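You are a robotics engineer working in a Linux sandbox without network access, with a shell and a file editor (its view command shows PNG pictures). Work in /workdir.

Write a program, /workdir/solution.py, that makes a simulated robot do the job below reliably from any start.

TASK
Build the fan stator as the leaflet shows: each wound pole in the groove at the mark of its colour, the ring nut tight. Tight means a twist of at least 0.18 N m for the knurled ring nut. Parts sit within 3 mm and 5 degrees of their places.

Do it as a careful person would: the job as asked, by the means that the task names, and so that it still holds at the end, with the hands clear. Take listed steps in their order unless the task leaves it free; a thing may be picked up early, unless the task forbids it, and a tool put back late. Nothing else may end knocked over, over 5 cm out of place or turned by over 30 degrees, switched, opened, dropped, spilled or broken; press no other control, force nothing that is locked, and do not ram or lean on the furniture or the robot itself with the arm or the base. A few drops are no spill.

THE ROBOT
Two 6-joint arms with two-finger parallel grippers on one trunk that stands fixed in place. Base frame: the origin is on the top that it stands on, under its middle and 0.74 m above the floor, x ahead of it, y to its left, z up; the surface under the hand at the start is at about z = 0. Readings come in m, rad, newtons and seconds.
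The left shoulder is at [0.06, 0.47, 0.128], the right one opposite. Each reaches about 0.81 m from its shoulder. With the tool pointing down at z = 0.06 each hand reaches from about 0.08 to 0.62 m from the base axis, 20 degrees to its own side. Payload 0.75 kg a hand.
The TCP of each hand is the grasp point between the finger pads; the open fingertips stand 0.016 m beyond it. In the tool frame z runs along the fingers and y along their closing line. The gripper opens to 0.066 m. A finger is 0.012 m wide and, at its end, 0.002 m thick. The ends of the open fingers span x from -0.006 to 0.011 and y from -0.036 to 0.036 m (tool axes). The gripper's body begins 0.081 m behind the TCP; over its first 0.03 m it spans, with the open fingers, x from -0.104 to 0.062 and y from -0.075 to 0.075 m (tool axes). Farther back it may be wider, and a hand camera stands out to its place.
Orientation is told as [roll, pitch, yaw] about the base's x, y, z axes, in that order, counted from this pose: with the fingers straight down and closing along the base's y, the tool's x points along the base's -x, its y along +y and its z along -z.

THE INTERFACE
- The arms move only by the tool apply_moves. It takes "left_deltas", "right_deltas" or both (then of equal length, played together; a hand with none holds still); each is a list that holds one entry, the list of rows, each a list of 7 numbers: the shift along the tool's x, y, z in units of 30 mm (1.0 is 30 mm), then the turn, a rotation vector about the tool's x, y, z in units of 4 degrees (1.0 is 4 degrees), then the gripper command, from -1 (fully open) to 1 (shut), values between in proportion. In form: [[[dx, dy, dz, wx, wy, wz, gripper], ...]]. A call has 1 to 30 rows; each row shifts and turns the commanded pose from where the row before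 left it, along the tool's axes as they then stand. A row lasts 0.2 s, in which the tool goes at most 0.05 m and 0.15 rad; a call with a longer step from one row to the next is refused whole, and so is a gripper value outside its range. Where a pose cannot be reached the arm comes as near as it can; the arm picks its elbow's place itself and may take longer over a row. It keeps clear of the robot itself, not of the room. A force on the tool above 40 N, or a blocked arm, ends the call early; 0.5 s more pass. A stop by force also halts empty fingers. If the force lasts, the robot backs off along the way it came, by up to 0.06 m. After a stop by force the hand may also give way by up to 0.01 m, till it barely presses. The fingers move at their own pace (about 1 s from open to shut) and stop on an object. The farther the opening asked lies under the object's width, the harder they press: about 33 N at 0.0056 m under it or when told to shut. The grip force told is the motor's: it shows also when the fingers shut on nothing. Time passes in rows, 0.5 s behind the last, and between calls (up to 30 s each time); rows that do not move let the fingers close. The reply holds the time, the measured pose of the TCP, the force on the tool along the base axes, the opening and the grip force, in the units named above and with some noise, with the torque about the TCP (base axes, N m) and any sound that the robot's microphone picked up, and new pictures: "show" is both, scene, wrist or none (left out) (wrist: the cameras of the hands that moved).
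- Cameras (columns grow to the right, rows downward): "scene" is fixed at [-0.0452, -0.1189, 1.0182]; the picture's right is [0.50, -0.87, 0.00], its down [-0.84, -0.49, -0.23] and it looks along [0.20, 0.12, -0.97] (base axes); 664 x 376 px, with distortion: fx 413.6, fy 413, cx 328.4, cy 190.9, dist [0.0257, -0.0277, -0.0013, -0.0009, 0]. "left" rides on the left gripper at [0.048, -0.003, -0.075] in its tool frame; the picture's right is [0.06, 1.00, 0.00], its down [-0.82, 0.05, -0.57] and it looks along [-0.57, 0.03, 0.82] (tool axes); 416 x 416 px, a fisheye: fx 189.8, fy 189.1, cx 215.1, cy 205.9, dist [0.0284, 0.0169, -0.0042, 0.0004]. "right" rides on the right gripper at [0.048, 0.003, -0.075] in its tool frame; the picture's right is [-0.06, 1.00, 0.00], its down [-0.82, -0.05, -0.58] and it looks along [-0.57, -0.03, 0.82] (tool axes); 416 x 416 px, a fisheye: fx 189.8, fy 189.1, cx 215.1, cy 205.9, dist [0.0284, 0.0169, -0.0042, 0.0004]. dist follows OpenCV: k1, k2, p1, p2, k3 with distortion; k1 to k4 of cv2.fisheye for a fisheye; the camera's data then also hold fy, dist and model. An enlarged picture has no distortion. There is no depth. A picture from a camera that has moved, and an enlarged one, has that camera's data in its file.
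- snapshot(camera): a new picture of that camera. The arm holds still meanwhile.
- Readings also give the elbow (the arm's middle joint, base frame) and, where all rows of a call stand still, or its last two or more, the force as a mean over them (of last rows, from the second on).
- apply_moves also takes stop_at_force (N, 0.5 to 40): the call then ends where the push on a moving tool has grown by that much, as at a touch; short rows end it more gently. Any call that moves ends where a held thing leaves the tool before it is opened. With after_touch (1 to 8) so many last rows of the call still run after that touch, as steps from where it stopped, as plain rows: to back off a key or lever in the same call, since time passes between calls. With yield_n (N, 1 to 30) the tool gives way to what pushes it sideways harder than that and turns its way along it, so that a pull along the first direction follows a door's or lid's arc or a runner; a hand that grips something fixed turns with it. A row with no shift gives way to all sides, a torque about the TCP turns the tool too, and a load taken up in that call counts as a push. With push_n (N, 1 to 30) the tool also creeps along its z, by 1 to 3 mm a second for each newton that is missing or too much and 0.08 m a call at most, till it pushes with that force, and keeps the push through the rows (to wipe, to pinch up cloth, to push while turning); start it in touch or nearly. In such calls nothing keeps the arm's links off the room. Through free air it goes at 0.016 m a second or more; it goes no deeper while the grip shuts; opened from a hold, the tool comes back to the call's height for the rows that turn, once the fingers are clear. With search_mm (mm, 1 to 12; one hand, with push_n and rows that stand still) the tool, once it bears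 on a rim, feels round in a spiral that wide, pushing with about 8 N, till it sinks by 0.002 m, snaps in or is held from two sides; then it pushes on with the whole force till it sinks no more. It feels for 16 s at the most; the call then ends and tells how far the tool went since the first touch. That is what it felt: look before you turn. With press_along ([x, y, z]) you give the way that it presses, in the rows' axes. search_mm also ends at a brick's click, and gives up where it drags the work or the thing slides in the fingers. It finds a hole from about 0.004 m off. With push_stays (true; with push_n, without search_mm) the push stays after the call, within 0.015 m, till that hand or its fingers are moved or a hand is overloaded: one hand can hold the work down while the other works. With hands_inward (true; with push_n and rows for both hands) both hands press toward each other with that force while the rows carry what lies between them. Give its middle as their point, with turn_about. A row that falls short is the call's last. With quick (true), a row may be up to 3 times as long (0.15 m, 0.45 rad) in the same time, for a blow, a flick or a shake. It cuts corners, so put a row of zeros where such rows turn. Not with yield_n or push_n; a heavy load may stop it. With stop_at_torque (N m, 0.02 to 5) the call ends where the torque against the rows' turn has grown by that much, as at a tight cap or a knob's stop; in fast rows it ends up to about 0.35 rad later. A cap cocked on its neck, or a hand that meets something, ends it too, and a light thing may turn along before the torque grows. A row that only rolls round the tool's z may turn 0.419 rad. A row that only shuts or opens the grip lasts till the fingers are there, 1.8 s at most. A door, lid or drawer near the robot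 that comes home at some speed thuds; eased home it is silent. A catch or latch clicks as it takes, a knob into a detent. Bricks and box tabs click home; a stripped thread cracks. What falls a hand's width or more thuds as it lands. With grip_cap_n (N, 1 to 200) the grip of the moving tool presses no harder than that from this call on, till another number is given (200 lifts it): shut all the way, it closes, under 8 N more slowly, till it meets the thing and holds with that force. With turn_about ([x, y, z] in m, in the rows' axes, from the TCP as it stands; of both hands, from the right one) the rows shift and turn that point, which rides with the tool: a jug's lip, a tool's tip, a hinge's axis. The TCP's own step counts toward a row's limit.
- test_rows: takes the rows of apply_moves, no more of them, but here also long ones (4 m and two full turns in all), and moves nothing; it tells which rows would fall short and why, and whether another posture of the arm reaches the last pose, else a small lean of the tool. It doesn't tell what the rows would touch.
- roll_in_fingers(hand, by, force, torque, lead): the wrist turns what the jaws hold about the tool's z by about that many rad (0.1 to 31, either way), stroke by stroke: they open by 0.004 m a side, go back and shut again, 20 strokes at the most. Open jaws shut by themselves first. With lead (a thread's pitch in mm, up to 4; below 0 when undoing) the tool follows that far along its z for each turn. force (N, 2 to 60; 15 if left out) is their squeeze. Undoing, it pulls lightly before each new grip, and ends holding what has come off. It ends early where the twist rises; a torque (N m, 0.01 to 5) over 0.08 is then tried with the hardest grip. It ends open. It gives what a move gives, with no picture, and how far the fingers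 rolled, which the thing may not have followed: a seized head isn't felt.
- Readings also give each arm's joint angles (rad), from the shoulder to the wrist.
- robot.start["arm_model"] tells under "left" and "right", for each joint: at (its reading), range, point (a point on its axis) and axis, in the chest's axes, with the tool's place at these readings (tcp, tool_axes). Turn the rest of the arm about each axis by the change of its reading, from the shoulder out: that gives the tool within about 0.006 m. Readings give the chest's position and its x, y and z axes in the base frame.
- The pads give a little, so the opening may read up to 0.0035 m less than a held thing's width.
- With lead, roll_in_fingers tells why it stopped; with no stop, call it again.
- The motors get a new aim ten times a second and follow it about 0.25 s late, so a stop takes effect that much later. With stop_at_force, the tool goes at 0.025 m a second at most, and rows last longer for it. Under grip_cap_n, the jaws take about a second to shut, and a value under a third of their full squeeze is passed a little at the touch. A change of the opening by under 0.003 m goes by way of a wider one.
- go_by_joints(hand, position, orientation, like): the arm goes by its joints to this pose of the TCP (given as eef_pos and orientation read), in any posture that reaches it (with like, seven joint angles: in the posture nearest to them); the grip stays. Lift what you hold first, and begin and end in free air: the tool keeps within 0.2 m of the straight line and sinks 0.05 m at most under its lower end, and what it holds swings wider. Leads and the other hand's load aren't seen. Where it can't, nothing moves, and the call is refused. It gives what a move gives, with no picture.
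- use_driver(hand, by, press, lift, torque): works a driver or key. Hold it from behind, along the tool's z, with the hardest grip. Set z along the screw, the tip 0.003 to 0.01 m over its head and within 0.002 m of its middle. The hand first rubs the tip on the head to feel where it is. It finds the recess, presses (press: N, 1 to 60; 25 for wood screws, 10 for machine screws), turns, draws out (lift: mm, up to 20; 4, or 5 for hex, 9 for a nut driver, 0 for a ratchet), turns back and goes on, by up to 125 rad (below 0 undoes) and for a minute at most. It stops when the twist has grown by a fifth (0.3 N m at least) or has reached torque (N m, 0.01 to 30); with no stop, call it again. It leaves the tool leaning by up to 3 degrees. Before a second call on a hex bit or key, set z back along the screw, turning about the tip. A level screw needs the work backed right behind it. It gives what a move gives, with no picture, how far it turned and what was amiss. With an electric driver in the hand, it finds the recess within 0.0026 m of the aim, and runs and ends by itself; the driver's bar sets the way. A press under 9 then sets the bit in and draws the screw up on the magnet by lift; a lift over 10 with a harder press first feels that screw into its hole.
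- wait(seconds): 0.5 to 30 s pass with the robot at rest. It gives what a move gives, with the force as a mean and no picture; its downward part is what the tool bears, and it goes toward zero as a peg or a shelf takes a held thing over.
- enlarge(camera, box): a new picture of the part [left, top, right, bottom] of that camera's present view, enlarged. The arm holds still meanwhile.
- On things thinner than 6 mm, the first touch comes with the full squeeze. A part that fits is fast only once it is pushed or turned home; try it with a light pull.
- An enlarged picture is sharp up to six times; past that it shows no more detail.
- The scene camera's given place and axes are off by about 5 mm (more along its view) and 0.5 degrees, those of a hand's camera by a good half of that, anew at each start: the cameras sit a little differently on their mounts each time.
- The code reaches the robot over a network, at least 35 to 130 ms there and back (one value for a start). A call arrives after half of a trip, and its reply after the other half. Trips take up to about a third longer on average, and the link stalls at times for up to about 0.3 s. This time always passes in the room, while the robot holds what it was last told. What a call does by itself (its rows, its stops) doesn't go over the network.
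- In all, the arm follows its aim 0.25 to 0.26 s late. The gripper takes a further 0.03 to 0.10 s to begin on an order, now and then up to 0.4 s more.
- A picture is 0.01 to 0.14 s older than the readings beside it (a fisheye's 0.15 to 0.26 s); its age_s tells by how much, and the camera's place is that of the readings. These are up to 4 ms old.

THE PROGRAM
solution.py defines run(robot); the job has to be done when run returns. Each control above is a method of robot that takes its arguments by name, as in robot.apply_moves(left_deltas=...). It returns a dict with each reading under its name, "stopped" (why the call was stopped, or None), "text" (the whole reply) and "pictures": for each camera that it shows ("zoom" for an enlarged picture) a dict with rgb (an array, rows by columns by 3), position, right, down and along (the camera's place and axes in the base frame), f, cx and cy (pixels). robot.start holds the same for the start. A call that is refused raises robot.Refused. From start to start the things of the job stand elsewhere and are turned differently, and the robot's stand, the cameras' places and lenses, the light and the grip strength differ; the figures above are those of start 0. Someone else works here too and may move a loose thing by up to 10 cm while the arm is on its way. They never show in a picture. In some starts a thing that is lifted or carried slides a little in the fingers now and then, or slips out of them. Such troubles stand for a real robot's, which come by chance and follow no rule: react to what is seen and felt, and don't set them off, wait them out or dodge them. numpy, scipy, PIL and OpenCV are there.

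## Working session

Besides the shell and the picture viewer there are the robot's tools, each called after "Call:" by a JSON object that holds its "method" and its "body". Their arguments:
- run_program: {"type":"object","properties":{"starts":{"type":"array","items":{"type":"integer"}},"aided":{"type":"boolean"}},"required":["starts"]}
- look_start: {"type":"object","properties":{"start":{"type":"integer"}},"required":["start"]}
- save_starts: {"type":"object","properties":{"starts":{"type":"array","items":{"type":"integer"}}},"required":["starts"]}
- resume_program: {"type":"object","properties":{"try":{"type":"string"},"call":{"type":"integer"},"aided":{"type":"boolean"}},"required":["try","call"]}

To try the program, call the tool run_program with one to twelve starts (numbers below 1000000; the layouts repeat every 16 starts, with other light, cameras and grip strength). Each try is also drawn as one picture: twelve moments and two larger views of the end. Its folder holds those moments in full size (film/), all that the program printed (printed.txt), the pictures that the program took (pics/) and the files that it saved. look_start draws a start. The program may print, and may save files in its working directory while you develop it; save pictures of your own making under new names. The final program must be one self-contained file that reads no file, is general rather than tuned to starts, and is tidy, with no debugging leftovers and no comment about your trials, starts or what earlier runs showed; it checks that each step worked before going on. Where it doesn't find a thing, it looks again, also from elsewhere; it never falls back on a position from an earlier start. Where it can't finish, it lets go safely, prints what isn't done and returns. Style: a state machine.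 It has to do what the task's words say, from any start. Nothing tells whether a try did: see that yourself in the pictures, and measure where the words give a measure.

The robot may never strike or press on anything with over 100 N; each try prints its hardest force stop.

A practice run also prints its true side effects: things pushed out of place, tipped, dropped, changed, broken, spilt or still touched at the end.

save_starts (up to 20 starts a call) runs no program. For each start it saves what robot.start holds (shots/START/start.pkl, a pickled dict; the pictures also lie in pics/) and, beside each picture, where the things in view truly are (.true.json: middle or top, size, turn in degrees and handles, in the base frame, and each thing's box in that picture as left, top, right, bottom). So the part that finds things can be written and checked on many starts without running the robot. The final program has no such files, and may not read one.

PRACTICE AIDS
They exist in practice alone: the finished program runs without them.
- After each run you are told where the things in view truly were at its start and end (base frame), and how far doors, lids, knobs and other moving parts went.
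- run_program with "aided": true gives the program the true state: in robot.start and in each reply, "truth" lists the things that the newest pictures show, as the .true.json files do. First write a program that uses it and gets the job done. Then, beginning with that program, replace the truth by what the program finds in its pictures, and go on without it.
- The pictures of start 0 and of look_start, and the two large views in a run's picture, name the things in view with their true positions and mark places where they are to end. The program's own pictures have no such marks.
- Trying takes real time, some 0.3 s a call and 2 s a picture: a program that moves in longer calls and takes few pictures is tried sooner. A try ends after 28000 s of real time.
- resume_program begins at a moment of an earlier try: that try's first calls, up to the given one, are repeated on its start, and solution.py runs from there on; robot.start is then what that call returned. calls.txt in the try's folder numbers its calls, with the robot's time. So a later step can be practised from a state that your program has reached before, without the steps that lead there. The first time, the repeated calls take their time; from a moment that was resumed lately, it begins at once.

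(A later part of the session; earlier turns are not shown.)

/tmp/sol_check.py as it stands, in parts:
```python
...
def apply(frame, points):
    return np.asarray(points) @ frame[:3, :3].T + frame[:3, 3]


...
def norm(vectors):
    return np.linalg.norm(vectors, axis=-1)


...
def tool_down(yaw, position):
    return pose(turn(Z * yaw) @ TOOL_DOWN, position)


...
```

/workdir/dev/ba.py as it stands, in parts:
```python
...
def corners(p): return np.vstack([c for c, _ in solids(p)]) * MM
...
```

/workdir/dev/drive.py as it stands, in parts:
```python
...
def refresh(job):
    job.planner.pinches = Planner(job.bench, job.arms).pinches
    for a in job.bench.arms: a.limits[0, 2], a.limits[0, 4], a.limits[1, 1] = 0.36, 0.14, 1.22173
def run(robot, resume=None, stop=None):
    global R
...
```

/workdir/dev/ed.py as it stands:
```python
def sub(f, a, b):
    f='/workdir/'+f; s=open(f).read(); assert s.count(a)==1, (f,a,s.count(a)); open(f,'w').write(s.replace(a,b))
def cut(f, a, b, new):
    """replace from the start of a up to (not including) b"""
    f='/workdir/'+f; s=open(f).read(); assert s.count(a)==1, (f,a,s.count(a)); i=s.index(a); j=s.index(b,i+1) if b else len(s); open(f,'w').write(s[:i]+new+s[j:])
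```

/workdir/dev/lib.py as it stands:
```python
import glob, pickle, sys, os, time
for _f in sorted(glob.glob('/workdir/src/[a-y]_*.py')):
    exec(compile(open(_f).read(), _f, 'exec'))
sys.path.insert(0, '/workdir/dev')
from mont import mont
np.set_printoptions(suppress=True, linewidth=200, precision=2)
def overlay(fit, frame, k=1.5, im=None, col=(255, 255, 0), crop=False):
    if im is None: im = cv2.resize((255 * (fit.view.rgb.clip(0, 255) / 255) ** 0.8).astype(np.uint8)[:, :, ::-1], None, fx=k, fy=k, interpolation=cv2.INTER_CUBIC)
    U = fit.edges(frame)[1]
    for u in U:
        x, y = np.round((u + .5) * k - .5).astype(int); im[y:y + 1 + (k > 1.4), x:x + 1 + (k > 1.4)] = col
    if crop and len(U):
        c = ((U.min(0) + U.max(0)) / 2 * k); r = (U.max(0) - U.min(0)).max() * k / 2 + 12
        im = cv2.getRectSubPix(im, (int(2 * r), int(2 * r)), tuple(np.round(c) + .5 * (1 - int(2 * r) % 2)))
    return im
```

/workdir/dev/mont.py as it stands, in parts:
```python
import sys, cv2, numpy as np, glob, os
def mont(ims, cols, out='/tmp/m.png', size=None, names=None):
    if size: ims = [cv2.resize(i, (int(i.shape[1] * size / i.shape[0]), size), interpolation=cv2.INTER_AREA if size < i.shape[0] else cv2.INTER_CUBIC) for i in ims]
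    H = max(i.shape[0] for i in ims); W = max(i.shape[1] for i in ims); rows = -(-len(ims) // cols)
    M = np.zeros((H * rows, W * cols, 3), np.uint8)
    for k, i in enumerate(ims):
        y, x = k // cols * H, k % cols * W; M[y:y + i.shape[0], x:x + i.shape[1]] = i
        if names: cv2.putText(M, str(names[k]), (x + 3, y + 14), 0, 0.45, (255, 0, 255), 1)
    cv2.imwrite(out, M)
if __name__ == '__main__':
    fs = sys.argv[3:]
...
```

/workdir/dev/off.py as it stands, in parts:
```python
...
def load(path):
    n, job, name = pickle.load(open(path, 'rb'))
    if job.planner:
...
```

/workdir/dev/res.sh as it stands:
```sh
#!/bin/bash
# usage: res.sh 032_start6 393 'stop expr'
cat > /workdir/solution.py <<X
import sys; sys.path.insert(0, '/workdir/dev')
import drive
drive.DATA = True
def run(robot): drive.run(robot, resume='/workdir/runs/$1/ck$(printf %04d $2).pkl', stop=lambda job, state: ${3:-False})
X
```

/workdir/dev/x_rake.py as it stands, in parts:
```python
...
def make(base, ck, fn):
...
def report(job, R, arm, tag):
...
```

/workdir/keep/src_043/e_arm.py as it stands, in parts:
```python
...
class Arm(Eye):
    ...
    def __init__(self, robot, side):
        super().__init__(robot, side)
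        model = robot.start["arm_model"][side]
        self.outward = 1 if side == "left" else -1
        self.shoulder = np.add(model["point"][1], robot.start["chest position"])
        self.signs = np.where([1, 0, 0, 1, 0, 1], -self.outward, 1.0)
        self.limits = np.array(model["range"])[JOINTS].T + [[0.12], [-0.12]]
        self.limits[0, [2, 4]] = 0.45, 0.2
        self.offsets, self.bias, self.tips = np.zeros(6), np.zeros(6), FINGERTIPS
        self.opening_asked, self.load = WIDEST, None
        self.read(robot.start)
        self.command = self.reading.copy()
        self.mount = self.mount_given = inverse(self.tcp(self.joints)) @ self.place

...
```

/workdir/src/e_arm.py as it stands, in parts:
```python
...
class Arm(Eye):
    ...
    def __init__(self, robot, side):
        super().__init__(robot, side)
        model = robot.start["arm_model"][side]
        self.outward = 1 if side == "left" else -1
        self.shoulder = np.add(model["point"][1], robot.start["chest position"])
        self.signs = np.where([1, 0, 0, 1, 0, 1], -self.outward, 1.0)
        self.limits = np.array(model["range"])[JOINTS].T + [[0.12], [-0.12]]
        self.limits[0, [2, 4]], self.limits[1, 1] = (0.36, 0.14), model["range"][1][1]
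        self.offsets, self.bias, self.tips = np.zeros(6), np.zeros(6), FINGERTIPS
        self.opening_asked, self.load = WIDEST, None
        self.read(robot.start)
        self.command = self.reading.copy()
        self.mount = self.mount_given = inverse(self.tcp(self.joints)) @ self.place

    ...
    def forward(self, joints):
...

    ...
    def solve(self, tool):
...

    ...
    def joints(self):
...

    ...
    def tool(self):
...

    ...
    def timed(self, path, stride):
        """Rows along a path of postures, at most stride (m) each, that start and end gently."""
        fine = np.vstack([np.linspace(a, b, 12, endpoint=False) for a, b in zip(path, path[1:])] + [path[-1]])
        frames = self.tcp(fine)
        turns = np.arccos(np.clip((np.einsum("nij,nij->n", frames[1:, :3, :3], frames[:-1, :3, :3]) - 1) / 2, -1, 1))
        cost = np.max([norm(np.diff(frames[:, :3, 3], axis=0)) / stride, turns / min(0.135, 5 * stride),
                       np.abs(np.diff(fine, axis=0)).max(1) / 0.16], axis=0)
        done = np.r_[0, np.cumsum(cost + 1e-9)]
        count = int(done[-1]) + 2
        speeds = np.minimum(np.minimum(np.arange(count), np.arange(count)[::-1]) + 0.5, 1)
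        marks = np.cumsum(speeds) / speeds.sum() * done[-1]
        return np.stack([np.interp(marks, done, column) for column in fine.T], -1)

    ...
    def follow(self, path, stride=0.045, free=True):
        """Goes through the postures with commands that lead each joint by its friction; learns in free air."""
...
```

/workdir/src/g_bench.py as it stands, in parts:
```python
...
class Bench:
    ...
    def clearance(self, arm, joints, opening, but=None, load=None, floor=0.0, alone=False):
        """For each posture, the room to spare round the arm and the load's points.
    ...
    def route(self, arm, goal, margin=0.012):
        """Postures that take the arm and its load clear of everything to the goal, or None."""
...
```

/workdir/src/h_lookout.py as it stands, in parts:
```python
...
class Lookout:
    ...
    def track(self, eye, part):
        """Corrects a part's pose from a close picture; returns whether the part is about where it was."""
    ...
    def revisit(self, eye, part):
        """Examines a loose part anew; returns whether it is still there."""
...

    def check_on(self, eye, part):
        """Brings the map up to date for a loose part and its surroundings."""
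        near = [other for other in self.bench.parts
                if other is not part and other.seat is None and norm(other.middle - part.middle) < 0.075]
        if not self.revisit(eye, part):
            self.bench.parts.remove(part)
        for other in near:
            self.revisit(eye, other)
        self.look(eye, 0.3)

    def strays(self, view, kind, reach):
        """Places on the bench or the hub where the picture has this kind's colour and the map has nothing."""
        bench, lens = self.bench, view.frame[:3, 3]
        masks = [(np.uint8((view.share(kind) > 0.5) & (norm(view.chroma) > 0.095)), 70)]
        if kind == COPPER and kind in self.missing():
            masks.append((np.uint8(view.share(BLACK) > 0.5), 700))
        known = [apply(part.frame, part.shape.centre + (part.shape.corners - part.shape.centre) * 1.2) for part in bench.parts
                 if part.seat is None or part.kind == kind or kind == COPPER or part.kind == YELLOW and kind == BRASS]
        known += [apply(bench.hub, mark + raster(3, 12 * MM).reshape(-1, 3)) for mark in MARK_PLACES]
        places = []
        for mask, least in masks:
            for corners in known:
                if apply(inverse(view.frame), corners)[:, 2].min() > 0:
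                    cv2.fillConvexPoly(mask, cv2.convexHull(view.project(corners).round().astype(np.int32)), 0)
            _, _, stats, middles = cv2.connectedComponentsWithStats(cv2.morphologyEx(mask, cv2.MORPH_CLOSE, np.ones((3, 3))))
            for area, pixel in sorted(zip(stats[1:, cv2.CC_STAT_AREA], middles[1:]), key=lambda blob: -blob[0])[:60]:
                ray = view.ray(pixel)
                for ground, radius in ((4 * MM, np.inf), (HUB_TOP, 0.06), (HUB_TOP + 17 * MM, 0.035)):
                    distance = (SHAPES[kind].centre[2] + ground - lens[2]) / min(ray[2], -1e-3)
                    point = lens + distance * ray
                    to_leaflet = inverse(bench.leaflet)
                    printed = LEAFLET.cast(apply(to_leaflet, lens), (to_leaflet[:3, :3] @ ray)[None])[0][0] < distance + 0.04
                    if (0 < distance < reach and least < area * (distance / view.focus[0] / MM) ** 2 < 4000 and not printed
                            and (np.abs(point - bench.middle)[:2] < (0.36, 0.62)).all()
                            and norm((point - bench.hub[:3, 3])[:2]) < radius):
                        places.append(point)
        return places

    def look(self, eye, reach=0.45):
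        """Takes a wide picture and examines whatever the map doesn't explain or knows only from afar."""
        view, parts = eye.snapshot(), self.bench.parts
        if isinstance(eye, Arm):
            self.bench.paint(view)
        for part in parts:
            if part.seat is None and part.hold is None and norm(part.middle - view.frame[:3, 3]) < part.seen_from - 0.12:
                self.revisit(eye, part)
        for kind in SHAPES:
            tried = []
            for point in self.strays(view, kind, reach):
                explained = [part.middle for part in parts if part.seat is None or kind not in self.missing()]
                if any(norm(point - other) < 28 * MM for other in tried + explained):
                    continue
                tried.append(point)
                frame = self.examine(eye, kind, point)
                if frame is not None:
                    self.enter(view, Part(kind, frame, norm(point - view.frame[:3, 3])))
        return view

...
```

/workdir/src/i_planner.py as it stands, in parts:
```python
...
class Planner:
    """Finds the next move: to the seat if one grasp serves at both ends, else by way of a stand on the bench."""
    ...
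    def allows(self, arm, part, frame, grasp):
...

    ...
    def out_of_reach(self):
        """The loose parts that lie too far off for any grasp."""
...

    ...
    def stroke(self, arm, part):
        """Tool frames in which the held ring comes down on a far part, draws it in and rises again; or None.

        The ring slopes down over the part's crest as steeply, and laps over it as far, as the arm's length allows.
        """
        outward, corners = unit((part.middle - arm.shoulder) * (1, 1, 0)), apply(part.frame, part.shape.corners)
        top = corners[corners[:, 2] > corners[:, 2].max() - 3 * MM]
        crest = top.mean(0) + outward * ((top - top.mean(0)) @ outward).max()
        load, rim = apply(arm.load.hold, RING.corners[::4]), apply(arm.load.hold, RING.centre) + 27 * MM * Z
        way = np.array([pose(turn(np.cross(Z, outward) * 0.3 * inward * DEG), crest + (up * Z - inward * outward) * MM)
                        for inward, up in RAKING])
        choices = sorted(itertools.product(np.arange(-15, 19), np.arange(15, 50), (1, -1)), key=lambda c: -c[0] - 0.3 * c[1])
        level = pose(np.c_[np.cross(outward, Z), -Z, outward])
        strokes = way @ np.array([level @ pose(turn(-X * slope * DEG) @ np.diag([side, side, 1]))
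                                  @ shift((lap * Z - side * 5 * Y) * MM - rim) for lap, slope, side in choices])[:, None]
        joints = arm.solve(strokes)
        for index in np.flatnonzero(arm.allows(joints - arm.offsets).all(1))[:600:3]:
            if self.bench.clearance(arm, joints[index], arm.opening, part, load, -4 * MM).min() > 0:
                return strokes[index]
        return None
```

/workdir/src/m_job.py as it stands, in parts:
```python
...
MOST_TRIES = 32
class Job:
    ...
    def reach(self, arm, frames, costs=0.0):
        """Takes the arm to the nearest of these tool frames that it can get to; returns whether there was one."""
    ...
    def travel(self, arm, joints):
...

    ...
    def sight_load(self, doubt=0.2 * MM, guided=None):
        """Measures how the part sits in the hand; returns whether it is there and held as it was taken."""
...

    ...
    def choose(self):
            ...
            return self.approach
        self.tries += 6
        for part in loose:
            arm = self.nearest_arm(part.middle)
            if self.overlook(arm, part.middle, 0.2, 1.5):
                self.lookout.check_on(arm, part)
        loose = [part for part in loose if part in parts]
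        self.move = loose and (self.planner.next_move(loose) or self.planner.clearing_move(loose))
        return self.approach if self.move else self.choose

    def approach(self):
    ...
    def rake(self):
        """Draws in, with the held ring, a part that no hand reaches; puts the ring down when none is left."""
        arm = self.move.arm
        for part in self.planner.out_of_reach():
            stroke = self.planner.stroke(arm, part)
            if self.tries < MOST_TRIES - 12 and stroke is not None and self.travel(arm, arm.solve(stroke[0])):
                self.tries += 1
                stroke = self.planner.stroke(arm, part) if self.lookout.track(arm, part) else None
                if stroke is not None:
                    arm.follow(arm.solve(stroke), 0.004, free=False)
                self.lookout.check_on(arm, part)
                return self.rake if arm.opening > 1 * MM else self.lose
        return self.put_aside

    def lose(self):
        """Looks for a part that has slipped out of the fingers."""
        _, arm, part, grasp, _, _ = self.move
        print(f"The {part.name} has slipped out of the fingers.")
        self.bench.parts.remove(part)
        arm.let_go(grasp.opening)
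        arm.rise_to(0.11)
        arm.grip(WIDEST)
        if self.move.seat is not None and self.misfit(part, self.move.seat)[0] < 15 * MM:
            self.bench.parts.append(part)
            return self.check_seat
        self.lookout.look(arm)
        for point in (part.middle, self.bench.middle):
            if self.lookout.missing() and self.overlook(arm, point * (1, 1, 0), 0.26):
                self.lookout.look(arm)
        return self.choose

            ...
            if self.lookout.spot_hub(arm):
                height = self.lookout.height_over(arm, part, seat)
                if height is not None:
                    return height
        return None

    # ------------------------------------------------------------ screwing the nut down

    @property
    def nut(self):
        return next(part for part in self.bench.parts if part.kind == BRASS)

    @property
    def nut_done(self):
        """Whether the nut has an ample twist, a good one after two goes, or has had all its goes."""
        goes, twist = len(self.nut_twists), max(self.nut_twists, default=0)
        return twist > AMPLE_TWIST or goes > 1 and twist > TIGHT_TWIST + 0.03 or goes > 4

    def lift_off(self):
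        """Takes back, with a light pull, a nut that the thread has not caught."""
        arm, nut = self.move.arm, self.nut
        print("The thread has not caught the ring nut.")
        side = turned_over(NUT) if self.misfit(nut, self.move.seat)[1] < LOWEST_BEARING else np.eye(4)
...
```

```bash
cd /workdir; cat > dev/t_rake3.py <<'E'
from off import *
np.set_printoptions(precision=3)
job = load('/workdir/runs/%s.pkl' % sys.argv[1]); b = job.bench; arm = job.arms[0]; P = job.planner
for part in P.out_of_reach():
    print(part.name, part.middle, part.frame[2,:3], 'x', part.frame[:3,0])
    s = P.stroke(arm, part); q = arm.solve(s); print(q)
    ld = apply(arm.load.hold, RING.corners[::4])
    print('now', arm.joints, b.clearance(arm, np.array([arm.joints, q[0]]), arm.opening, arm.load, ld, floor=0.045), b.route(arm, q[0]))
    line = np.linspace(arm.joints, q[0], 8); print(b.clearance(arm, line, arm.opening, arm.load, ld, floor=0.045)); print(b.clearance(arm, line, arm.opening, arm.load, ld, floor=0.0))
E
cd dev; python t_rake3.py 049_start29/ck0455; cd ../runs/049_start29; tail -22 log.txt | cut -c1-220; python /workdir/dev/mont.py 4 312 z448_ex.jpg z451_tr.jpg z452_ex.jpg z467_ex.jpg z513_ex.jpg z516_ex.jpg z519_ex.jpg z522_tr.jpg
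```

```text
blue pole [0.285 0.286 0.022] [ 0.097 -0.562  0.821] x [-0.983  0.155  0.097]
[[ 1.298  1.     0.622 -0.022  0.594 -1.543]
 [ 1.298  1.032  0.685 -0.027  0.482 -1.538]
 [ 1.298  1.001  0.701 -0.022  0.577 -1.542]
 [ 1.298  0.981  0.702 -0.018  0.674 -1.546]
 [ 1.298  0.968  0.674 -0.014  0.819 -1.549]
 [ 1.298  0.99   0.434 -0.011  1.063 -1.553]]
now [ 1.304  1.012  0.605 -0.025  0.572 -1.545] [0.009 0.006] [array([ 1.298,  1.   ,  0.622, -0.022,  0.594, -1.543])]
[0.009 0.009 0.008 0.008 0.007 0.007 0.006 0.006]
[0.024 0.023 0.022 0.021 0.02  0.019 0.018 0.018]
[540 t798] STATE approach real 126
[542 t802]   examine right connection ring OK 0.83 [130 23 24] ('up', [0.18 -0.98 -0.01], 'low', [-3.3]) true-err [-1 0 -3] tilt 90 cpu 1.4
[543 t802] STATE grasp real 130
[545 t806]   track connection ring True 0.95 [130.3 23.1 23.8] up [0.17 -0.99 -0.01] true-err [-1 0 -3] tilt 90
[548 t810]   close_in err [-0.3 -0.2 1.0] [0.2 -0.1 -0.1]
[549 t812]   play right {'grip_cap_n': 200} [] tool [127.5 24.6 44.9] op 0.0092 T 0.01 G 31.3
[550 t814]   play right {} ['stopped in row 8 (right hand): the held thing left the tool; the commanded pose is now the measured one'] tool [126.4 26.7 87.8] op 0.0 T 0.01 G 23.2
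[551 t814] PRINT An arm was held up: stopped in row 8 (right hand): the held thing left the tool; the commanded pose is now the measured one
[551 t814] STATE recover real 135
[551 t814] STATE put_aside real 135
[551 t814] STATE lose real 135
[551 t814] PRINT The connection ring has slipped out of the fingers.
[558 t821]   examine right connection ring no 0.27 [25 -2 8] ('up', [-0.31 0.28 -0.91], 'low', [-8.2]) true-err [-59 -42 -19] tilt 90 cpu 1.3
[560 t825]   examine no view connection ring [30 -14 9]
[560 t825] STATE choose real 142
[560 t825]   PLAN None cpu 0.5
[560 t825]   PLAN None cpu 0.0
[560 t825]   PLAN None cpu 0.5
[560 t825]   PLAN None cpu 0.0
[560 t825] STATE choose real 144
[561 t829] PRINT Not done, because a blue pole could not be brought to the hub. Still to fit: blue pole, connection ring, ring nut - the nut is not tight.
[561 t829] END real 145
```

View /tmp/m.png

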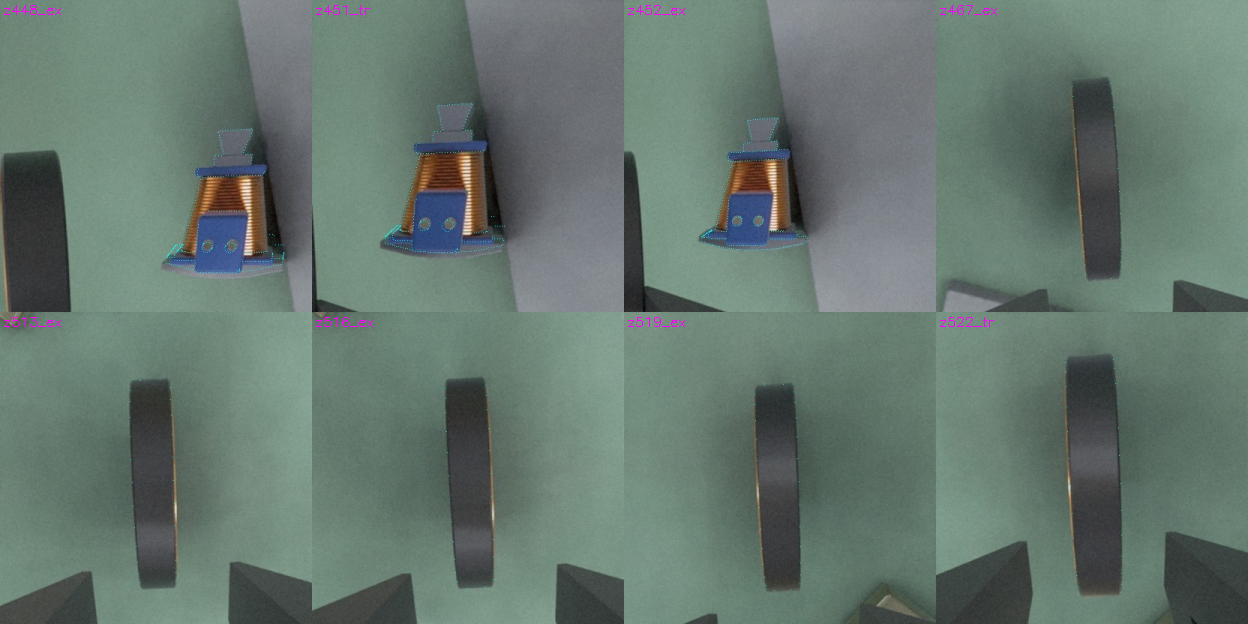

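```bash
cd /workdir; cat > /tmp/e4.py <<'E'
import sys; sys.path.insert(0,'/workdir/dev')
from ed import *
sub('dev/drive.py', "    job.planner.pinches = Planner(job.bench, job.arms).pinches\n", "    job.planner.pinches = Planner(job.bench, job.arms).pinches; job.tries = min(job.tries, 3)\n")
sub('src/h_lookout.py', '''        near = [other for other in self.bench.parts
                if other is not part and other.seat is None and norm(other.middle - part.middle) < 0.075]
''', '''        near = [other for other in self.bench.parts if other is not part and other.loose and norm(other.middle - part.middle) < 0.075]
''')
sub('src/h_lookout.py', "if part.seat is None and part.hold is None and norm(", "if part.loose and norm(")
sub('src/h_lookout.py', "> 0.5), 700))", "> 0.5), 400))")
sub('src/g_bench.py', '''    @property
    def middle(self):
''', '''    @property
    def loose(self):
        return self.hold is None and self.seat is None

    @property
    def middle(self):
''')
sub('src/m_job.py', "        return self.approach if self.move else self.choose\n", "        return self.approach if self.move else self.survey\n")
cut('src/m_job.py', "        for part in self.planner.out_of_reach():", "    def lose(", '''        for part in self.planner.out_of_reach():
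            stroke = self.planner.stroke(arm, part)
            if self.tries < MOST_TRIES - 2 and stroke is not None and self.travel(arm, arm.solve(stroke[0])):
                self.tries += 1
                stroke = self.planner.stroke(arm, part) if self.lookout.revisit(arm, part) and self.lookout.track(arm, part) else None
                if stroke is not None:
                    arm.follow(arm.solve(stroke), 0.004, free=False)
                self.lookout.check_on(arm, part)
                return self.rake if self.sight_load() else self.put_aside
        return self.put_aside

''')
E
python /tmp/e4.py; dev/res.sh 049_start29 449 "sum(p.seat is not None for p in job.bench.parts) > 9 or drive.R.n > 680"
```

```text
(no output)
```

Call:
{"method": "resume_program", "body": {"try": "049_start29", "call": 449, "aided": true}}

```text
start 29: the program ran to its end; ended at 705 s after 10 calls; force stops 0; side effects: none; picture: runs/050_start29/film.png
truly, at the start (base frame, m): red wound pole middle [0.345, 0.172, 0.031], turned -105.0 degrees; yellow wound pole middle [0.195, 0.26, 0.031], turned -30.0 degrees; blue wound pole middle [0.271, -0.336, 0.031], turned -6.0 degrees; red wound pole middle [0.176, 0.079, 0.012], turned -65.0 degrees; yellow wound pole middle [0.1, -0.325, 0.023], turned -131.0 degrees; blue wound pole middle [0.3, 0.315, 0.023], turned 124.0 degrees; red wound pole middle [0.201, -0.231, 0.031], turned 54.0 degrees; yellow wound pole middle [0.344, 0.102, 0.031], turned -84.0 degrees; blue wound pole middle [0.121, 0.141, 0.023], turned -129.0 degrees; connection ring middle [0.327, -0.243, 0.013], turned -19.0 degrees; knurled ring nut middle [0.355, -0.396, 0.012], turned 92.0 degrees; ring board middle [0.28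, -0.298, 0.004], turned -84.0 degrees; pole board middle [0.288, 0.179, 0.004], turned -83.0 degrees; stator hub stand middle [0.27, -0.06, 0.034], turned -90.0 degrees; varnish tin middle [0.64, 0.47, 0.06], turned -78.0 degrees; stator leaflet middle [0.529, -0.047, 0.133], turned -92.0 degrees
truly, at the end (base frame, m): red wound pole middle [0.29, -0.026, 0.041], turned 60.0 degrees; yellow wound pole middle [0.307, -0.074, 0.041], turned -20.0 degrees; blue wound pole middle [0.307, -0.047, 0.041], turned 20.0 degrees; red wound pole middle [0.231, -0.06, 0.041], turned 180.0 degrees; blue wound pole middle [0.299, 0.314, 0.023], turned 126.0 degrees; yellow wound pole middle [0.24, -0.085, 0.041], turned -140.0 degrees; connection ring middle [0.335, 0.446, 0.005], turned -63.0 degrees; knurled ring nut middle [0.355, -0.396, 0.012], turned 92.0 degrees; pole board middle [0.293, 0.159, 0.004], turned -85.0 degrees; stator hub stand middle [0.27, -0.06, 0.034], turned -90.0 degrees; stator leaflet middle [0.529, -0.047, 0.133], turned -92.0 degrees; varnish tin middle [0.64, 0.47, 0.06], turned -78.0 degrees
An arm was held up: out of reach
The connection ring has slipped out of the fingers.
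Not done, because a blue pole could not be brought to the hub. Still to fit: blue pole, connection ring, ring nut - the nut is not tight.
```

```bash
cd /workdir; grep -v "STATE\|route\|close_in\|track hub" runs/050_start29/log.txt | cut -c1-230 | head -70
```

```text
[449 t671]   STROKE blue pole slope 35 tip R 0.801 z 0.022 top R 0.782..0.786 z 0.038 [1.30 1.06 0.67 -0.03 0.46 -1.53]
[450 t676]   play right {} ['right hand out of reach, approached as far as the arm can: row 2 (row 2: joint 2 at its end (1 is at the shoulder); short by 0.007 m and 0.0 rad)'] tool [280.1 303.4 95.6] op 0.0 T -0.01 G 21.2
[451 t677] PRINT An arm was held up: out of reach
[451 t677] PRINT The connection ring has slipped out of the fingers.
[456 t681]   examine right blue pole OK 1.00 [296 317 22] ('up', [0.00 -0.00 1.00], 'low', [-1.0]) true-err [-3 3 -1] tilt 0 cpu 0.7
[456 t681]   examine no view connection ring [358 254 9]
[457 t681]   examine right connection ring OK 0.78 [332 452 2] ('up', [-0.00 0.00 -1.00], 'low', [-2.7]) true-err [-3 6 -3] tilt 180 cpu 1.2
[457 t681]   PLAN None cpu 0.6
[457 t681]   PLAN None cpu 0.0
[457 t681]   PLAN None cpu 0.5
[457 t681]   PLAN None cpu 0.6
[457 t681]   PLAN None cpu 0.6
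[457 t681]   fixtures [([429 -40], -2), ([269 -57], 0), ([280 -294], 96), ([284 182], 98)] cpu 2.7
[457 t681]   PLAN None cpu 0.4
[457 t681]   PLAN None cpu 0.0
[457 t681]   PLAN None cpu 0.5
[457 t681]   PLAN None cpu 0.5
[457 t681]   PLAN None cpu 0.5
[457 t681]   fixtures [([429 -40], -2), ([269 -57], 0), ([280 -294], 96), ([284 182], 98)] cpu 2.8
[457 t681]   PLAN None cpu 0.5
[457 t681]   PLAN None cpu 0.0
[457 t681]   PLAN None cpu 0.5
[457 t681]   PLAN None cpu 0.5
[457 t681]   PLAN None cpu 0.5
[457 t681]   fixtures [([429 -40], -2), ([269 -57], 0), ([280 -294], 96), ([284 182], 98)] cpu 2.8
[457 t681]   PLAN None cpu 0.5
[457 t681]   PLAN None cpu 0.0
[457 t681]   PLAN None cpu 0.5
[457 t681]   PLAN None cpu 0.5
[457 t681]   PLAN None cpu 0.5
[457 t681]   fixtures [([429 -40], -2), ([269 -57], 0), ([280 -294], 96), ([284 182], 98)] cpu 2.8
[458 t704]   play right {} ['stops so far: 1', 'stopped in row 5 (right hand): the arm was blocked (hand on something outside); the commanded pose is now the measured one'] tool [325.6 239.6 53.6] op 0.0656 T -0.06 G 0.0
[459 t705] PRINT Not done, because a blue pole could not be brought to the hub. Still to fit: blue pole, connection ring, ring nut - the nut is not tight.
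[459 t705] END real 39
```

```bash
cd /workdir; tail -20 runs/050_start29/calls.txt; cat > /tmp/t.py <<'E'
import sys; sys.path.insert(0,'/workdir/dev')
from off import *
np.set_printoptions(precision=3)
job = load('/workdir/runs/050_start29/ck0457.pkl'); b = job.bench; arm = job.arms[0]
print(arm.joints, arm.command, arm.reading, arm.tool[:3,3], arm.bias)
for m in pickle.load(open('/workdir/runs/050_start29/motion.pkl','rb')): print(m)
j2 = load('/workdir/runs/050_start29/end.pkl'); a=j2.arms[0]; print(a.joints, a.tool[:3,3])
places = [tool_down(yaw * DEG, (0.34, arm.outward * y, 0.19)) for y in (0.42, 0.36) for yaw in range(-180, 180, 45)]
arm.follow = lambda way: print('way', np.array(way), [arm.forward(q)[:3,3] for q in np.linspace(arm.joints, way[0], 8)])
job.reach(arm, places, np.repeat([0,1],8))
E
python /tmp/t.py
```

```text
440 649.0 s apply_moves
441 651.6 s apply_moves
442 651.6 s enlarge
443 662.7 s apply_moves
444 665.1 s apply_moves
445 665.1 s enlarge
446 667.7 s apply_moves
447 670.5 s apply_moves
448 670.5 s enlarge
449 671.1 s snapshot
450 676.4 s apply_moves
451 677.2 s go_by_joints
452 678.4 s apply_moves
453 679.8 s apply_moves
454 681.1 s apply_moves
455 681.2 s snapshot
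456 681.3 s enlarge
457 682.2 s enlarge
458 704.1 s apply_moves
459 705.0 s go_by_joints
[ 1.302  1.229  0.285 -0.015  0.423 -1.55 ] [ 1.301  1.212  0.28  -0.054  0.425 -1.567] [ 1.302  1.236  0.289 -0.043  0.428 -1.577] [0.278 0.304 0.112] [ 0.    -0.002 -0.001 -0.005 -0.003  0.001]
('follow', 'right', array([ 1.302,  1.226,  0.288, -0.022,  0.42 , -1.546]), array([ 0.001,  0.02 ,  0.012,  0.003,  0.001, -0.006]), array([-0.   ,  0.002, -0.014,  0.011,  0.009, -0.01 ]), array([ 0.   , -0.002, -0.001, -0.005, -0.003,  0.001]), 0.007, False)
[ 1.224  1.088  0.606 -0.022  0.574 -1.507] [0.323 0.24  0.038]
way [[ 0.859 -0.223  1.897 -0.032  1.216 -1.364]
 [ 0.189 -0.241  1.901  0.     1.482 -1.382]] [array([0.278, 0.304, 0.112]), array([0.318, 0.262, 0.14 ]), array([0.348, 0.204, 0.165]), array([0.365, 0.132, 0.185]), array([0.368, 0.05 , 0.199]), array([ 0.356, -0.039,  0.206]), array([ 0.33 , -0.129,  0.204]), array([ 0.292, -0.216,  0.193])]
```

```bash
cd /workdir; cat > /tmp/e5.py <<'E'
import sys; sys.path.insert(0,'/workdir/dev')
from ed import *
sub('src/e_arm.py', "        self.limits[0, [2, 4]], self.limits[1, 1] = (0.36, 0.14), model[\"range\"][1][1]\n", "        self.limits[0, [2, 4]] = 0.45, 0.2\n")
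sub('src/e_arm.py', '''        """Rows along a path of postures, at most stride (m) each, that start and end gently."""
''', '''        """Rows along a path of postures, at most stride (m) each, that start and end gently.

        The farther the arm is stretched, the slower its shoulder may turn, or else it trails and the hand dips.
        """
''')
sub('src/e_arm.py', '''        cost = np.max([norm(np.diff(frames[:, :3, 3], axis=0)) / stride, turns / min(0.135, 5 * stride),
                       np.abs(np.diff(fine, axis=0)).max(1) / 0.16], axis=0)
''', '''        steps, reach = np.abs(np.diff(fine, axis=0)), norm((frames[1:, :3, 3] - self.shoulder)[:, :2])
        cost = np.max([norm(np.diff(frames[:, :3, 3], axis=0)) / stride, turns / min(0.135, 5 * stride),
                       steps.max(1) / 0.16, steps[:, 1] * reach ** 2 / (0.55 * stride)], axis=0)
''')
sub('src/i_planner.py', "np.arange(15, 50)", "np.arange(18, 50)")
sub('src/i_planner.py', "        for index in np.flatnonzero(arm.allows(joints - arm.offsets).all(1))[:600:3]:\n", """        usable = arm.allows(joints - arm.offsets, -0.12).all(1) & arm.allows(joints[:, [0, -1]], -0.05).all(1)
        for index in np.flatnonzero(usable)[:600:3]:
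""")
sub('src/m_job.py', "arm.follow(arm.solve(stroke), 0.004, free=False)", "arm.follow(arm.solve(stroke), 0.006, free=False)")
sub('dev/drive.py', "    for a in job.bench.arms: a.limits[0, 2], a.limits[0, 4], a.limits[1, 1] = 0.36, 0.14, 1.22173\n", "    for a in job.bench.arms: a.limits[0, 2], a.limits[0, 4], a.limits[1, 1] = 0.45, 0.2, 1.10173\n")
sub('dev/off.py', "0.36, 0.14, 1.22173", "0.45, 0.2, 1.10173")
E
python /tmp/e5.py; cd dev; python t_rake.py | grep -v '^ \[\|^\[\['; cd ..; dev/res.sh 037_start30 269 "sum(p.seat is not None for p in job.bench.parts) > 9 or drive.R.n > 700"
```

```text
037_start29/ck0411 ['blue pole'] 0.0018072128295898438 96Traceback (most recent call last):
  File "/workdir/dev/t_rake.py", line 6, in <module>
    t=time.time(); m = P.raking_move(arm); ring = m.part
                       ~~~~~~~~~~~~~^^^^^
  File "/workdir/src/i_planner.py", line 267, in raking_move
    far = [part for part in self.out_of_reach() if part in parts]
                                                   ^^^^^^^^^^^^^
TypeError: argument of type 'Arm' is not iterable
```

Call:
{"method": "resume_program", "body": {"try": "037_start30", "call": 269, "aided": true}}

```text
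start 30: the program ran to its end; ended at 1068 s after 439 calls; force stops 0; side effects: none; picture: runs/051_start30/film.png
truly, at the start (base frame, m): red wound pole middle [0.242, 0.151, 0.031], turned -75.0 degrees; yellow wound pole middle [0.081, 0.319, 0.023], turned -37.0 degrees; blue wound pole middle [0.086, -0.277, 0.019], turned 87.0 degrees; red wound pole middle [0.158, 0.107, 0.031], turned -140.0 degrees; yellow wound pole middle [0.196, -0.3, 0.031], turned 98.0 degrees; blue wound pole middle [0.373, 0.318, 0.023], turned -12.0 degrees; red wound pole middle [0.064, -0.167, 0.023], turned 31.0 degrees; yellow wound pole middle [0.262, 0.067, 0.031], turned 75.0 degrees; blue wound pole middle [0.03, 0.182, 0.023], turned -118.0 degrees; connection ring middle [0.245, -0.229, 0.013], turned -74.0 degrees; knurled ring nut middle [0.257, -0.303, 0.015], turned 82.0 degrees; varnish tin middle [0.59, 0.47, 0.06], turned -78.0 degrees; flux tin middle [0.54, -0.64, 0.018], turned -78.0 degrees; grease tin middle [0.61, -0.56, 0.03], turned -78.0 degrees; ring board middle [0.22, -0.275, 0.004], turned -90.0 degrees; pole board middle [0.239, 0.155, 0.004], turned -99.0 degrees
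truly, at the end (base frame, m): red wound pole middle [0.24, -0.094, 0.041], turned -60.0 degrees; yellow wound pole middle [0.213, -0.02, 0.041], turned 100.0 degrees; blue wound pole middle [0.189, -0.034, 0.041], turned 139.0 degrees; red wound pole middle [0.181, -0.06, 0.041], turned -180.0 degrees; yellow wound pole middle [0.257, -0.073, 0.041], turned -19.0 degrees; blue wound pole middle [0.372, 0.315, 0.012], turned -24.0 degrees; red wound pole middle [0.24, -0.026, 0.041], turned 60.0 degrees; yellow wound pole middle [0.19, -0.085, 0.041], turned -140.0 degrees; blue wound pole middle [0.213, -0.099, 0.041], turned -100.0 degrees; connection ring middle [0.24, 0.09, 0.035], turned 21.0 degrees; knurled ring nut middle [0.257, -0.303, 0.015], turned 82.0 degrees; pole board middle [0.239, 0.155, 0.004], turned -99.0 degrees; stator hub stand middle [0.22, -0.06, 0.034], turned -90.0 degrees; stator leaflet middle [0.485, -0.041, 0.133], turned -87.0 degrees; varnish tin middle [0.59, 0.47, 0.06], turned -78.0 degrees; ring board middle [0.22, -0.275, 0.004], turned -90.0 degrees
```

```bash
cd /workdir; grep -v "STATE\|route\|close_in\|track hub\|MISFIT\|play right {'" runs/051_start30/log.txt | cut -c1-210 | head -70
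```

```text
[269 t368]   PLAN None cpu 0.3
[269 t368]   PLAN ('3.6', 'right', 'connection ring', [246 -232 12], 'up', [0.0 0.0 1.0], 'z', [-0.1 0.7 -0.7], 'y', [-1 -0 0], [-0 2 7], 'op 66', ('stand', [246 -213 35], [0.2 -1.0 0.0])) cpu 1.7
[271 t380]   examine right connection ring OK 0.54 [245 -231 14] ('up', [0.00 0.00 1.00], 'low', [8.6]) true-err [0 -2 1] tilt 0 cpu 1.5
[272 t380]   examine right ring nut OK 0.63 [257 -306 16] ('up', [-0.00 -0.00 1.00], 'low', [9.2]) true-err [-0 -3 1] tilt 0 cpu 1.4
[275 t385]   track connection ring True 0.42 [245.4 -231.4 13.5] up [-0.00 -0.00 1.00] true-err [0 -2 0] tilt 0
[280 t393]   load connection ring True [0.43 0.43 0.29] [244.5 -231.1 73.7] up [-0.14 -0.06 0.99] true-err [1 -2 1] tilt 9 hold [-0.6 2.9 6.0] [-0.13 0.74 -0.66] 
[282 t399]   load connection ring True [0.38 0.41 0.22] [249.6 -212.3 95.1] up [0.17 -0.99 0.00] true-err [1 -2 0] tilt 89 hold [-0.6 2.9 6.1] [-0.13 0.74 -0.66] 
[290 t409]   examine right connection ring OK 0.37 [247 -210 35] ('up', [-0.71 0.71 -0.00], 'low', [7.6]) true-err [-0 -2 -0] tilt 90 cpu 1.5
[291 t409]   PLAN None cpu 0.2
[291 t409]   PLAN ('0.5', 'right', 'connection ring', [247 -210 35], 'up', [-0.7 0.7 -0.0], 'z', [0.7 -0.7 0.0], 'y', [0 0 -1], [-15 15 5], 'op 24', 'seat') cpu 0.0
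[293 t415]   examine right connection ring OK 0.95 [247 -210 34] ('up', [-0.71 0.71 0.00], 'low', [6.8]) true-err [0 -2 -1] tilt 90 cpu 1.3
[296 t418]   track connection ring True 0.99 [247.0 -210.6 33.8] up [-0.71 0.71 0.00] true-err [-0 -3 -1] tilt 90
[300 t425]   load connection ring True [0.00 0.65 0.83] [246.0 -211.2 93.1] up [-0.67 0.74 0.01] true-err [0 -2 0] tilt 90 hold [-13.3 14.1 5.0] [0.67 -0.75 -0.00] 
[300 t425]   STROKE yellow pole slope 33 tip R 0.807 z 0.030 top R 0.775..0.792 z 0.046 [1.53 1.08 0.63 0.01 0.44 -1.59]
[303 t435]   examine right yellow pole OK 1.05 [85 317 24] ('up', [-0.01 0.01 1.00], 'low', [0.9]) true-err [4 -2 1] tilt 0 cpu 0.8
[304 t435]   track yellow pole True 0.39 [84.7 317.6 23.1] up [-0.00 -0.00 1.00] true-err [4 -1 0] tilt 0
[304 t435]   STROKE yellow pole slope 33 tip R 0.807 z 0.030 top R 0.775..0.792 z 0.046 [1.53 1.08 0.63 0.01 0.44 -1.59]
[307 t445]   examine right yellow pole no 0.00 [85 318 23]  true-err [5 53 0] tilt 0 cpu 0.0
[308 t445]   track yellow pole False 0.00 [84.7 317.6 23.1] up [-0.00 -0.00 1.00] true-err [5 53 0] tilt 0
[310 t445]   examine right blue pole no 0.00 [32 182 21]  true-err [2 0 -2] tilt 0 cpu 0.0
[311 t445]   track blue pole False 0.00 [31.8 182.1 21.2] up [0.02 0.02 1.00] true-err [2 0 -2] tilt 0
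[312 t445]   examine right yellow pole OK 1.14 [83 263 23] ('up', [-0.00 0.00 1.00], 'low', [0.5]) true-err [3 -2 0] tilt 0 cpu 0.6
[313 t445]   load connection ring True [0.74 0.79 0.74] [87.6 263.7 107.1] up [-0.51 0.56 0.65] true-err [4 -1 -1] tilt 49 hold [-13.3 14.1 5.0] [0.67 -0.75 -0.00] 
[313 t445]   STROKE blue pole slope 18 tip R 0.845 z 0.042 top R 0.840..0.854 z 0.045 [1.18 1.21 0.53 0.05 0.15 -1.63]
[315 t450]   examine right blue pole OK 1.01 [377 315 23] ('up', [0.01 0.00 1.00], 'low', [0.2]) true-err [4 -3 0] tilt 0 cpu 0.9
[316 t450]   track blue pole True 0.36 [377.1 314.9 23.6] up [0.01 0.00 1.00] true-err [4 -3 1] tilt 0
[316 t450]   STROKE blue pole slope 18 tip R 0.846 z 0.043 top R 0.841..0.854 z 0.046 [1.18 1.21 0.52 0.05 0.15 -1.63]
[320 t466]   examine right blue pole OK 0.99 [378 316 23] ('up', [0.01 -0.01 1.00], 'low', [-0.1]) true-err [4 -4 -0] tilt 0 cpu 1.3
[322 t466]   load connection ring True [0.44 0.85 0.72] [355.0 244.7 110.7] up [-0.38 0.42 0.82] true-err [3 -2 -1] tilt 34 hold [-13.9 14.0 5.0] [0.67 -0.75 -0.00] 
[322 t466]   STROKE blue pole slope 18 tip R 0.846 z 0.043 top R 0.843..0.856 z 0.046 [1.18 1.21 0.52 0.06 0.15 -1.63]
[324 t470]   examine right blue pole OK 1.00 [378 316 23] ('up', [0.01 -0.00 1.00], 'low', [0.1]) true-err [4 -4 -0] tilt 0 cpu 1.0
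[325 t470]   track blue pole True 0.38 [377.8 315.9 22.9] up [0.01 -0.00 1.00] true-err [4 -4 -0] tilt 0
[325 t470]   STROKE blue pole slope 18 tip R 0.846 z 0.043 top R 0.842..0.856 z 0.046 [1.18 1.21 0.52 0.06 0.15 -1.63]
[329 t487]   examine right blue pole OK 1.21 [373 304 12] ('up', [0.31 0.95 0.00], 'low', [0.6]) true-err [4 -3 0] tilt 90 cpu 1.2
[331 t487]   load connection ring True [0.87 0.64 0.83] [355.7 245.6 107.5] up [-0.38 0.43 0.82] true-err [4 -2 -2] tilt 34 hold [-13.9 14.0 5.0] [0.67 -0.75 -0.00] 
[331 t487]   STROKE blue pole slope 20 tip R 0.842 z 0.032 top R 0.833..0.853 z 0.034 [1.17 1.21 0.53 0.07 0.18 -1.64]
[333 t491]   examine right blue pole OK 1.14 [373 304 12] ('up', [0.30 0.95 0.00], 'low', [0.3]) true-err [4 -3 0] tilt 90 cpu 1.4
[334 t491]   track blue pole True 0.39 [372.5 303.5 11.8] up [0.30 0.95 0.00] true-err [3 -3 -0] tilt 90
[334 t491]   STROKE blue pole slope 20 tip R 0.843 z 0.031 top R 0.832..0.852 z 0.033 [1.17 1.22 0.52 0.07 0.18 -1.64]
[338 t508]   examine right blue pole OK 1.13 [374 308 12] ('up', [0.31 0.95 0.00], 'low', [0.8]) true-err [3 -4 0] tilt 90 cpu 1.2
[340 t508]   load connection ring True [0.69 0.88 0.81] [361.8 239.4 93.9] up [-0.39 0.46 0.80] true-err [4 -4 -1] tilt 36 hold [-12.7 14.4 5.0] [0.63 -0.77 -0.01] 
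[340 t508]   STROKE none blue pole
[340 t508]   STROKE yellow pole slope 46 tip R 0.750 z 0.027 top R 0.721..0.737 z 0.046 [1.53 0.92 0.80 0.01 0.66 -1.58]
[342 t512]   examine right yellow pole OK 1.07 [83 263 24] ('up', [-0.01 0.01 1.00], 'low', [0.7]) true-err [3 -2 1] tilt 0 cpu 1.0
[343 t512]   track yellow pole True 0.42 [83.1 263.9 21.8] up [0.01 0.00 1.00] true-err [3 -1 -1] tilt 0
[343 t512]   STROKE yellow pole slope 46 tip R 0.751 z 0.026 top R 0.722..0.738 z 0.045 [1.53 0.92 0.79 0.01 0.66 -1.58]
[345 t520]   examine right yellow pole no 0.00 [83 264 22]  true-err [1 52 -1] tilt 0 cpu 0.0
[346 t520]   track yellow pole False 0.00 [83.1 263.9 21.8] up [0.01 0.00 1.00] true-err [1 52 -1] tilt 0
[348 t520]   examine right blue pole no 0.00 [32 182 21]  true-err [2 0 -2] tilt 0 cpu 0.0
[349 t520]   track blue pole False 0.00 [31.8 182.1 21.2] up [0.02 0.02 1.00] true-err [2 0 -2] tilt 0
[350 t520]   examine right yellow pole OK 1.06 [85 211 22] ('up', [-0.00 -0.00 1.00], 'low', [-0.6]) true-err [3 -1 -1] tilt 0 cpu 0.6
[351 t520]   load connection ring True [0.77 0.89 0.81] [92.8 211.9 100.3] up [-0.57 0.68 0.47] true-err [3 -1 -1] tilt 62 hold [-12.7 14.4 5.0] [0.63 -0.77 -0.01] 
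[351 t520]   STROKE none blue pole
[352 t520]   load connection ring True [0.77 0.92 0.71] [92.3 212.5 99.4] up [-0.60 0.65 0.47] true-err [2 -1 -2] tilt 62 hold [-14.6 14.0 4.9] [0.68 -0.74 -0.01] 
[354 t525]   load connection ring True [0.81 0.84 0.80] [174.1 87.1 92.6] up [-0.46 0.89 0.00] true-err [2 -1 -0] tilt 90 hold [-13.7 14.3 4.9] [0.64 -0.77 -0.01] 
[362 t535]   examine right connection ring OK 0.96 [174 88 33] ('up', [-0.50 0.87 0.00], 'low', [6.5]) true-err [2 -1 -2] tilt 90 cpu 1.6
[363 t535]   PLAN ('3.6', 'right', 'yellow pole', [85 211 22], 'up', [-0.0 -0.0 1.0], 'z', [0.0 0.5 -0.9], 'y', [1 -0 -0], [47 1 35], 'op 28', ('stand', [71 -113 23], [0.0 0.0 1.0])) cpu 0.4
[365 t543]   examine right yellow pole OK 1.09 [85 210 22] ('up', [0.00 -0.00 1.00], 'low', [-0.3]) true-err [3 -2 -1] tilt 0 cpu 0.6
[366 t543]   examine right blue pole no 0.00 [32 182 21]  true-err [2 0 -2] tilt 0 cpu 0.0
[367 t543]   track blue pole True 0.38 [32.4 181.3 20.8] up [-0.00 0.01 1.00] true-err [2 -1 -2] tilt 0
[369 t543]   examine right blue pole no 0.00 [32 181 21]  true-err [2 -1 -2] tilt 0 cpu 0.0
[370 t543]   track blue pole True 0.41 [32.4 181.3 20.6] up [-0.00 0.01 1.00] true-err [2 -1 -2] tilt 0
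[372 t546]   track yellow pole True 0.57 [85.2 210.1 21.8] up [0.00 -0.01 1.00] true-err [3 -2 -1] tilt 0
[377 t555]   load yellow pole True [0.49 0.50 0.47] [85.4 210.5 80.1] up [-0.00 -0.01 1.00] true-err [2 -2 -1] tilt 0 hold [47.5 0.1 33.5] [0.01 0.49 -0.87] 
[379 t561]   load yellow pole True [0.39 0.48 0.40] [72.8 -114.6 81.1] up [0.02 -0.01 1.00] true-err [1 -2 0] tilt 0 hold [47.4 0.3 32.6] [-0.00 0.50 -0.87] 
[387 t571]   examine right yellow pole OK 1.12 [70 -111 22] ('up', [0.01 -0.00 1.00], 'low', [-0.5]) true-err [1 -1 -1] tilt 0 cpu 0.6
[388 t571]   PLAN ('0.2', 'right', 'yellow pole', [70 -111 22], 'up', [0.0 -0.0 1.0], 'z', [0.0 0.0 -1.0], 'y', [0 1 0], [47 0 32], 'op 26', 'seat') cpu 0.1
[391 t582]   examine right yellow pole OK 1.02 [70 -111 22] ('up', [0.00 -0.00 1.00], 'low', [-0.6]) true-err [1 -1 -1] tilt 0 cpu 0.7
[392 t582]   examine no view yellow pole [-129 -136 27]
[394 t585]   track yellow pole True 0.47 [69.8 -111.4 22.1] up [0.00 -0.00 1.00] true-err [1 -1 -1] tilt 0
```

```bash
cd /workdir; grep "STROKE blue\|examine right blue pole OK.*\[3[67]" runs/051_start30/log.txt | cut -c1-200 | tail -12; cat >> dev/x_rake.py <<'E'
def gentle(job, R):
    arm = job.move.arm; part = next(p for p in job.planner.out_of_reach() if p.kind == BLUE)
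    stroke = job.planner.stroke(arm, part); job.travel(arm, arm.solve(stroke[0])); job.lookout.track(arm, part)
    stroke = job.planner.stroke(arm, part); report(job, R, arm, 'hover')
    q = arm.solve(stroke)
    for a, b, shares in ((0, 1, (0.7, 0.85, 1)), (1, 2, (.33, .67, 1)), (2, 3, (.33, .67, 1)), (3, 4, (.33, .67)), (4, 5, (1,))):
        for s in shares:
            arm.follow([q[a] + (q[b] - q[a]) * s], 0.006, free=False); report(job, R, arm, '%d %.2f' % (a, s))
E
cat > solution.py <<'E'
import sys; sys.path.insert(0, '/workdir/dev')
import x_rake
run = x_rake.make('051_start30', 313, x_rake.gentle)
E
```

```text
[643 t949]   STROKE blue pole slope 20 tip R 0.845 z 0.033 top R 0.838..0.858 z 0.034 [1.18 1.22 0.51 0.06 0.19 -1.63]
[645 t953]   examine right blue pole OK 1.14 [375 309 12] ('up', [0.30 0.95 0.00], 'low', [0.5]) true-err [4 -3 0] tilt 90 cpu 0.9
[646 t953]   STROKE blue pole slope 20 tip R 0.844 z 0.033 top R 0.838..0.858 z 0.033 [1.18 1.21 0.53 0.06 0.18 -1.63]
[650 t970]   examine right blue pole OK 1.20 [375 309 14] ('up', [0.31 0.95 -0.00], 'low', [2.1]) true-err [4 -3 2] tilt 90 cpu 1.0
[652 t970]   STROKE blue pole slope 19 tip R 0.845 z 0.035 top R 0.838..0.858 z 0.035 [1.18 1.21 0.54 0.07 0.15 -1.64]
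[654 t973]   examine right blue pole OK 1.15 [375 308 12] ('up', [0.30 0.95 0.00], 'low', [0.4]) true-err [4 -4 0] tilt 90 cpu 1.0
[655 t973]   STROKE blue pole slope 20 tip R 0.844 z 0.034 top R 0.837..0.857 z 0.034 [1.18 1.21 0.52 0.06 0.19 -1.63]
[659 t990]   examine right blue pole OK 1.18 [375 310 12] ('up', [0.31 0.95 -0.00], 'low', [0.8]) true-err [4 -3 0] tilt 90 cpu 1.1
[661 t990]   STROKE blue pole slope 19 tip R 0.845 z 0.034 top R 0.839..0.859 z 0.034 [1.18 1.21 0.55 0.07 0.15 -1.65]
[663 t993]   examine right blue pole OK 1.15 [375 310 12] ('up', [0.30 0.95 0.00], 'low', [0.2]) true-err [4 -3 -0] tilt 90 cpu 1.0
[664 t993]   STROKE blue pole slope 19 tip R 0.845 z 0.034 top R 0.839..0.859 z 0.034 [1.18 1.21 0.55 0.07 0.15 -1.65]
[668 t1010]   examine right blue pole OK 1.18 [376 311 12] ('up', [0.31 0.95 0.00], 'low', [0.8]) true-err [4 -4 0] tilt 90 cpu 1.1
```

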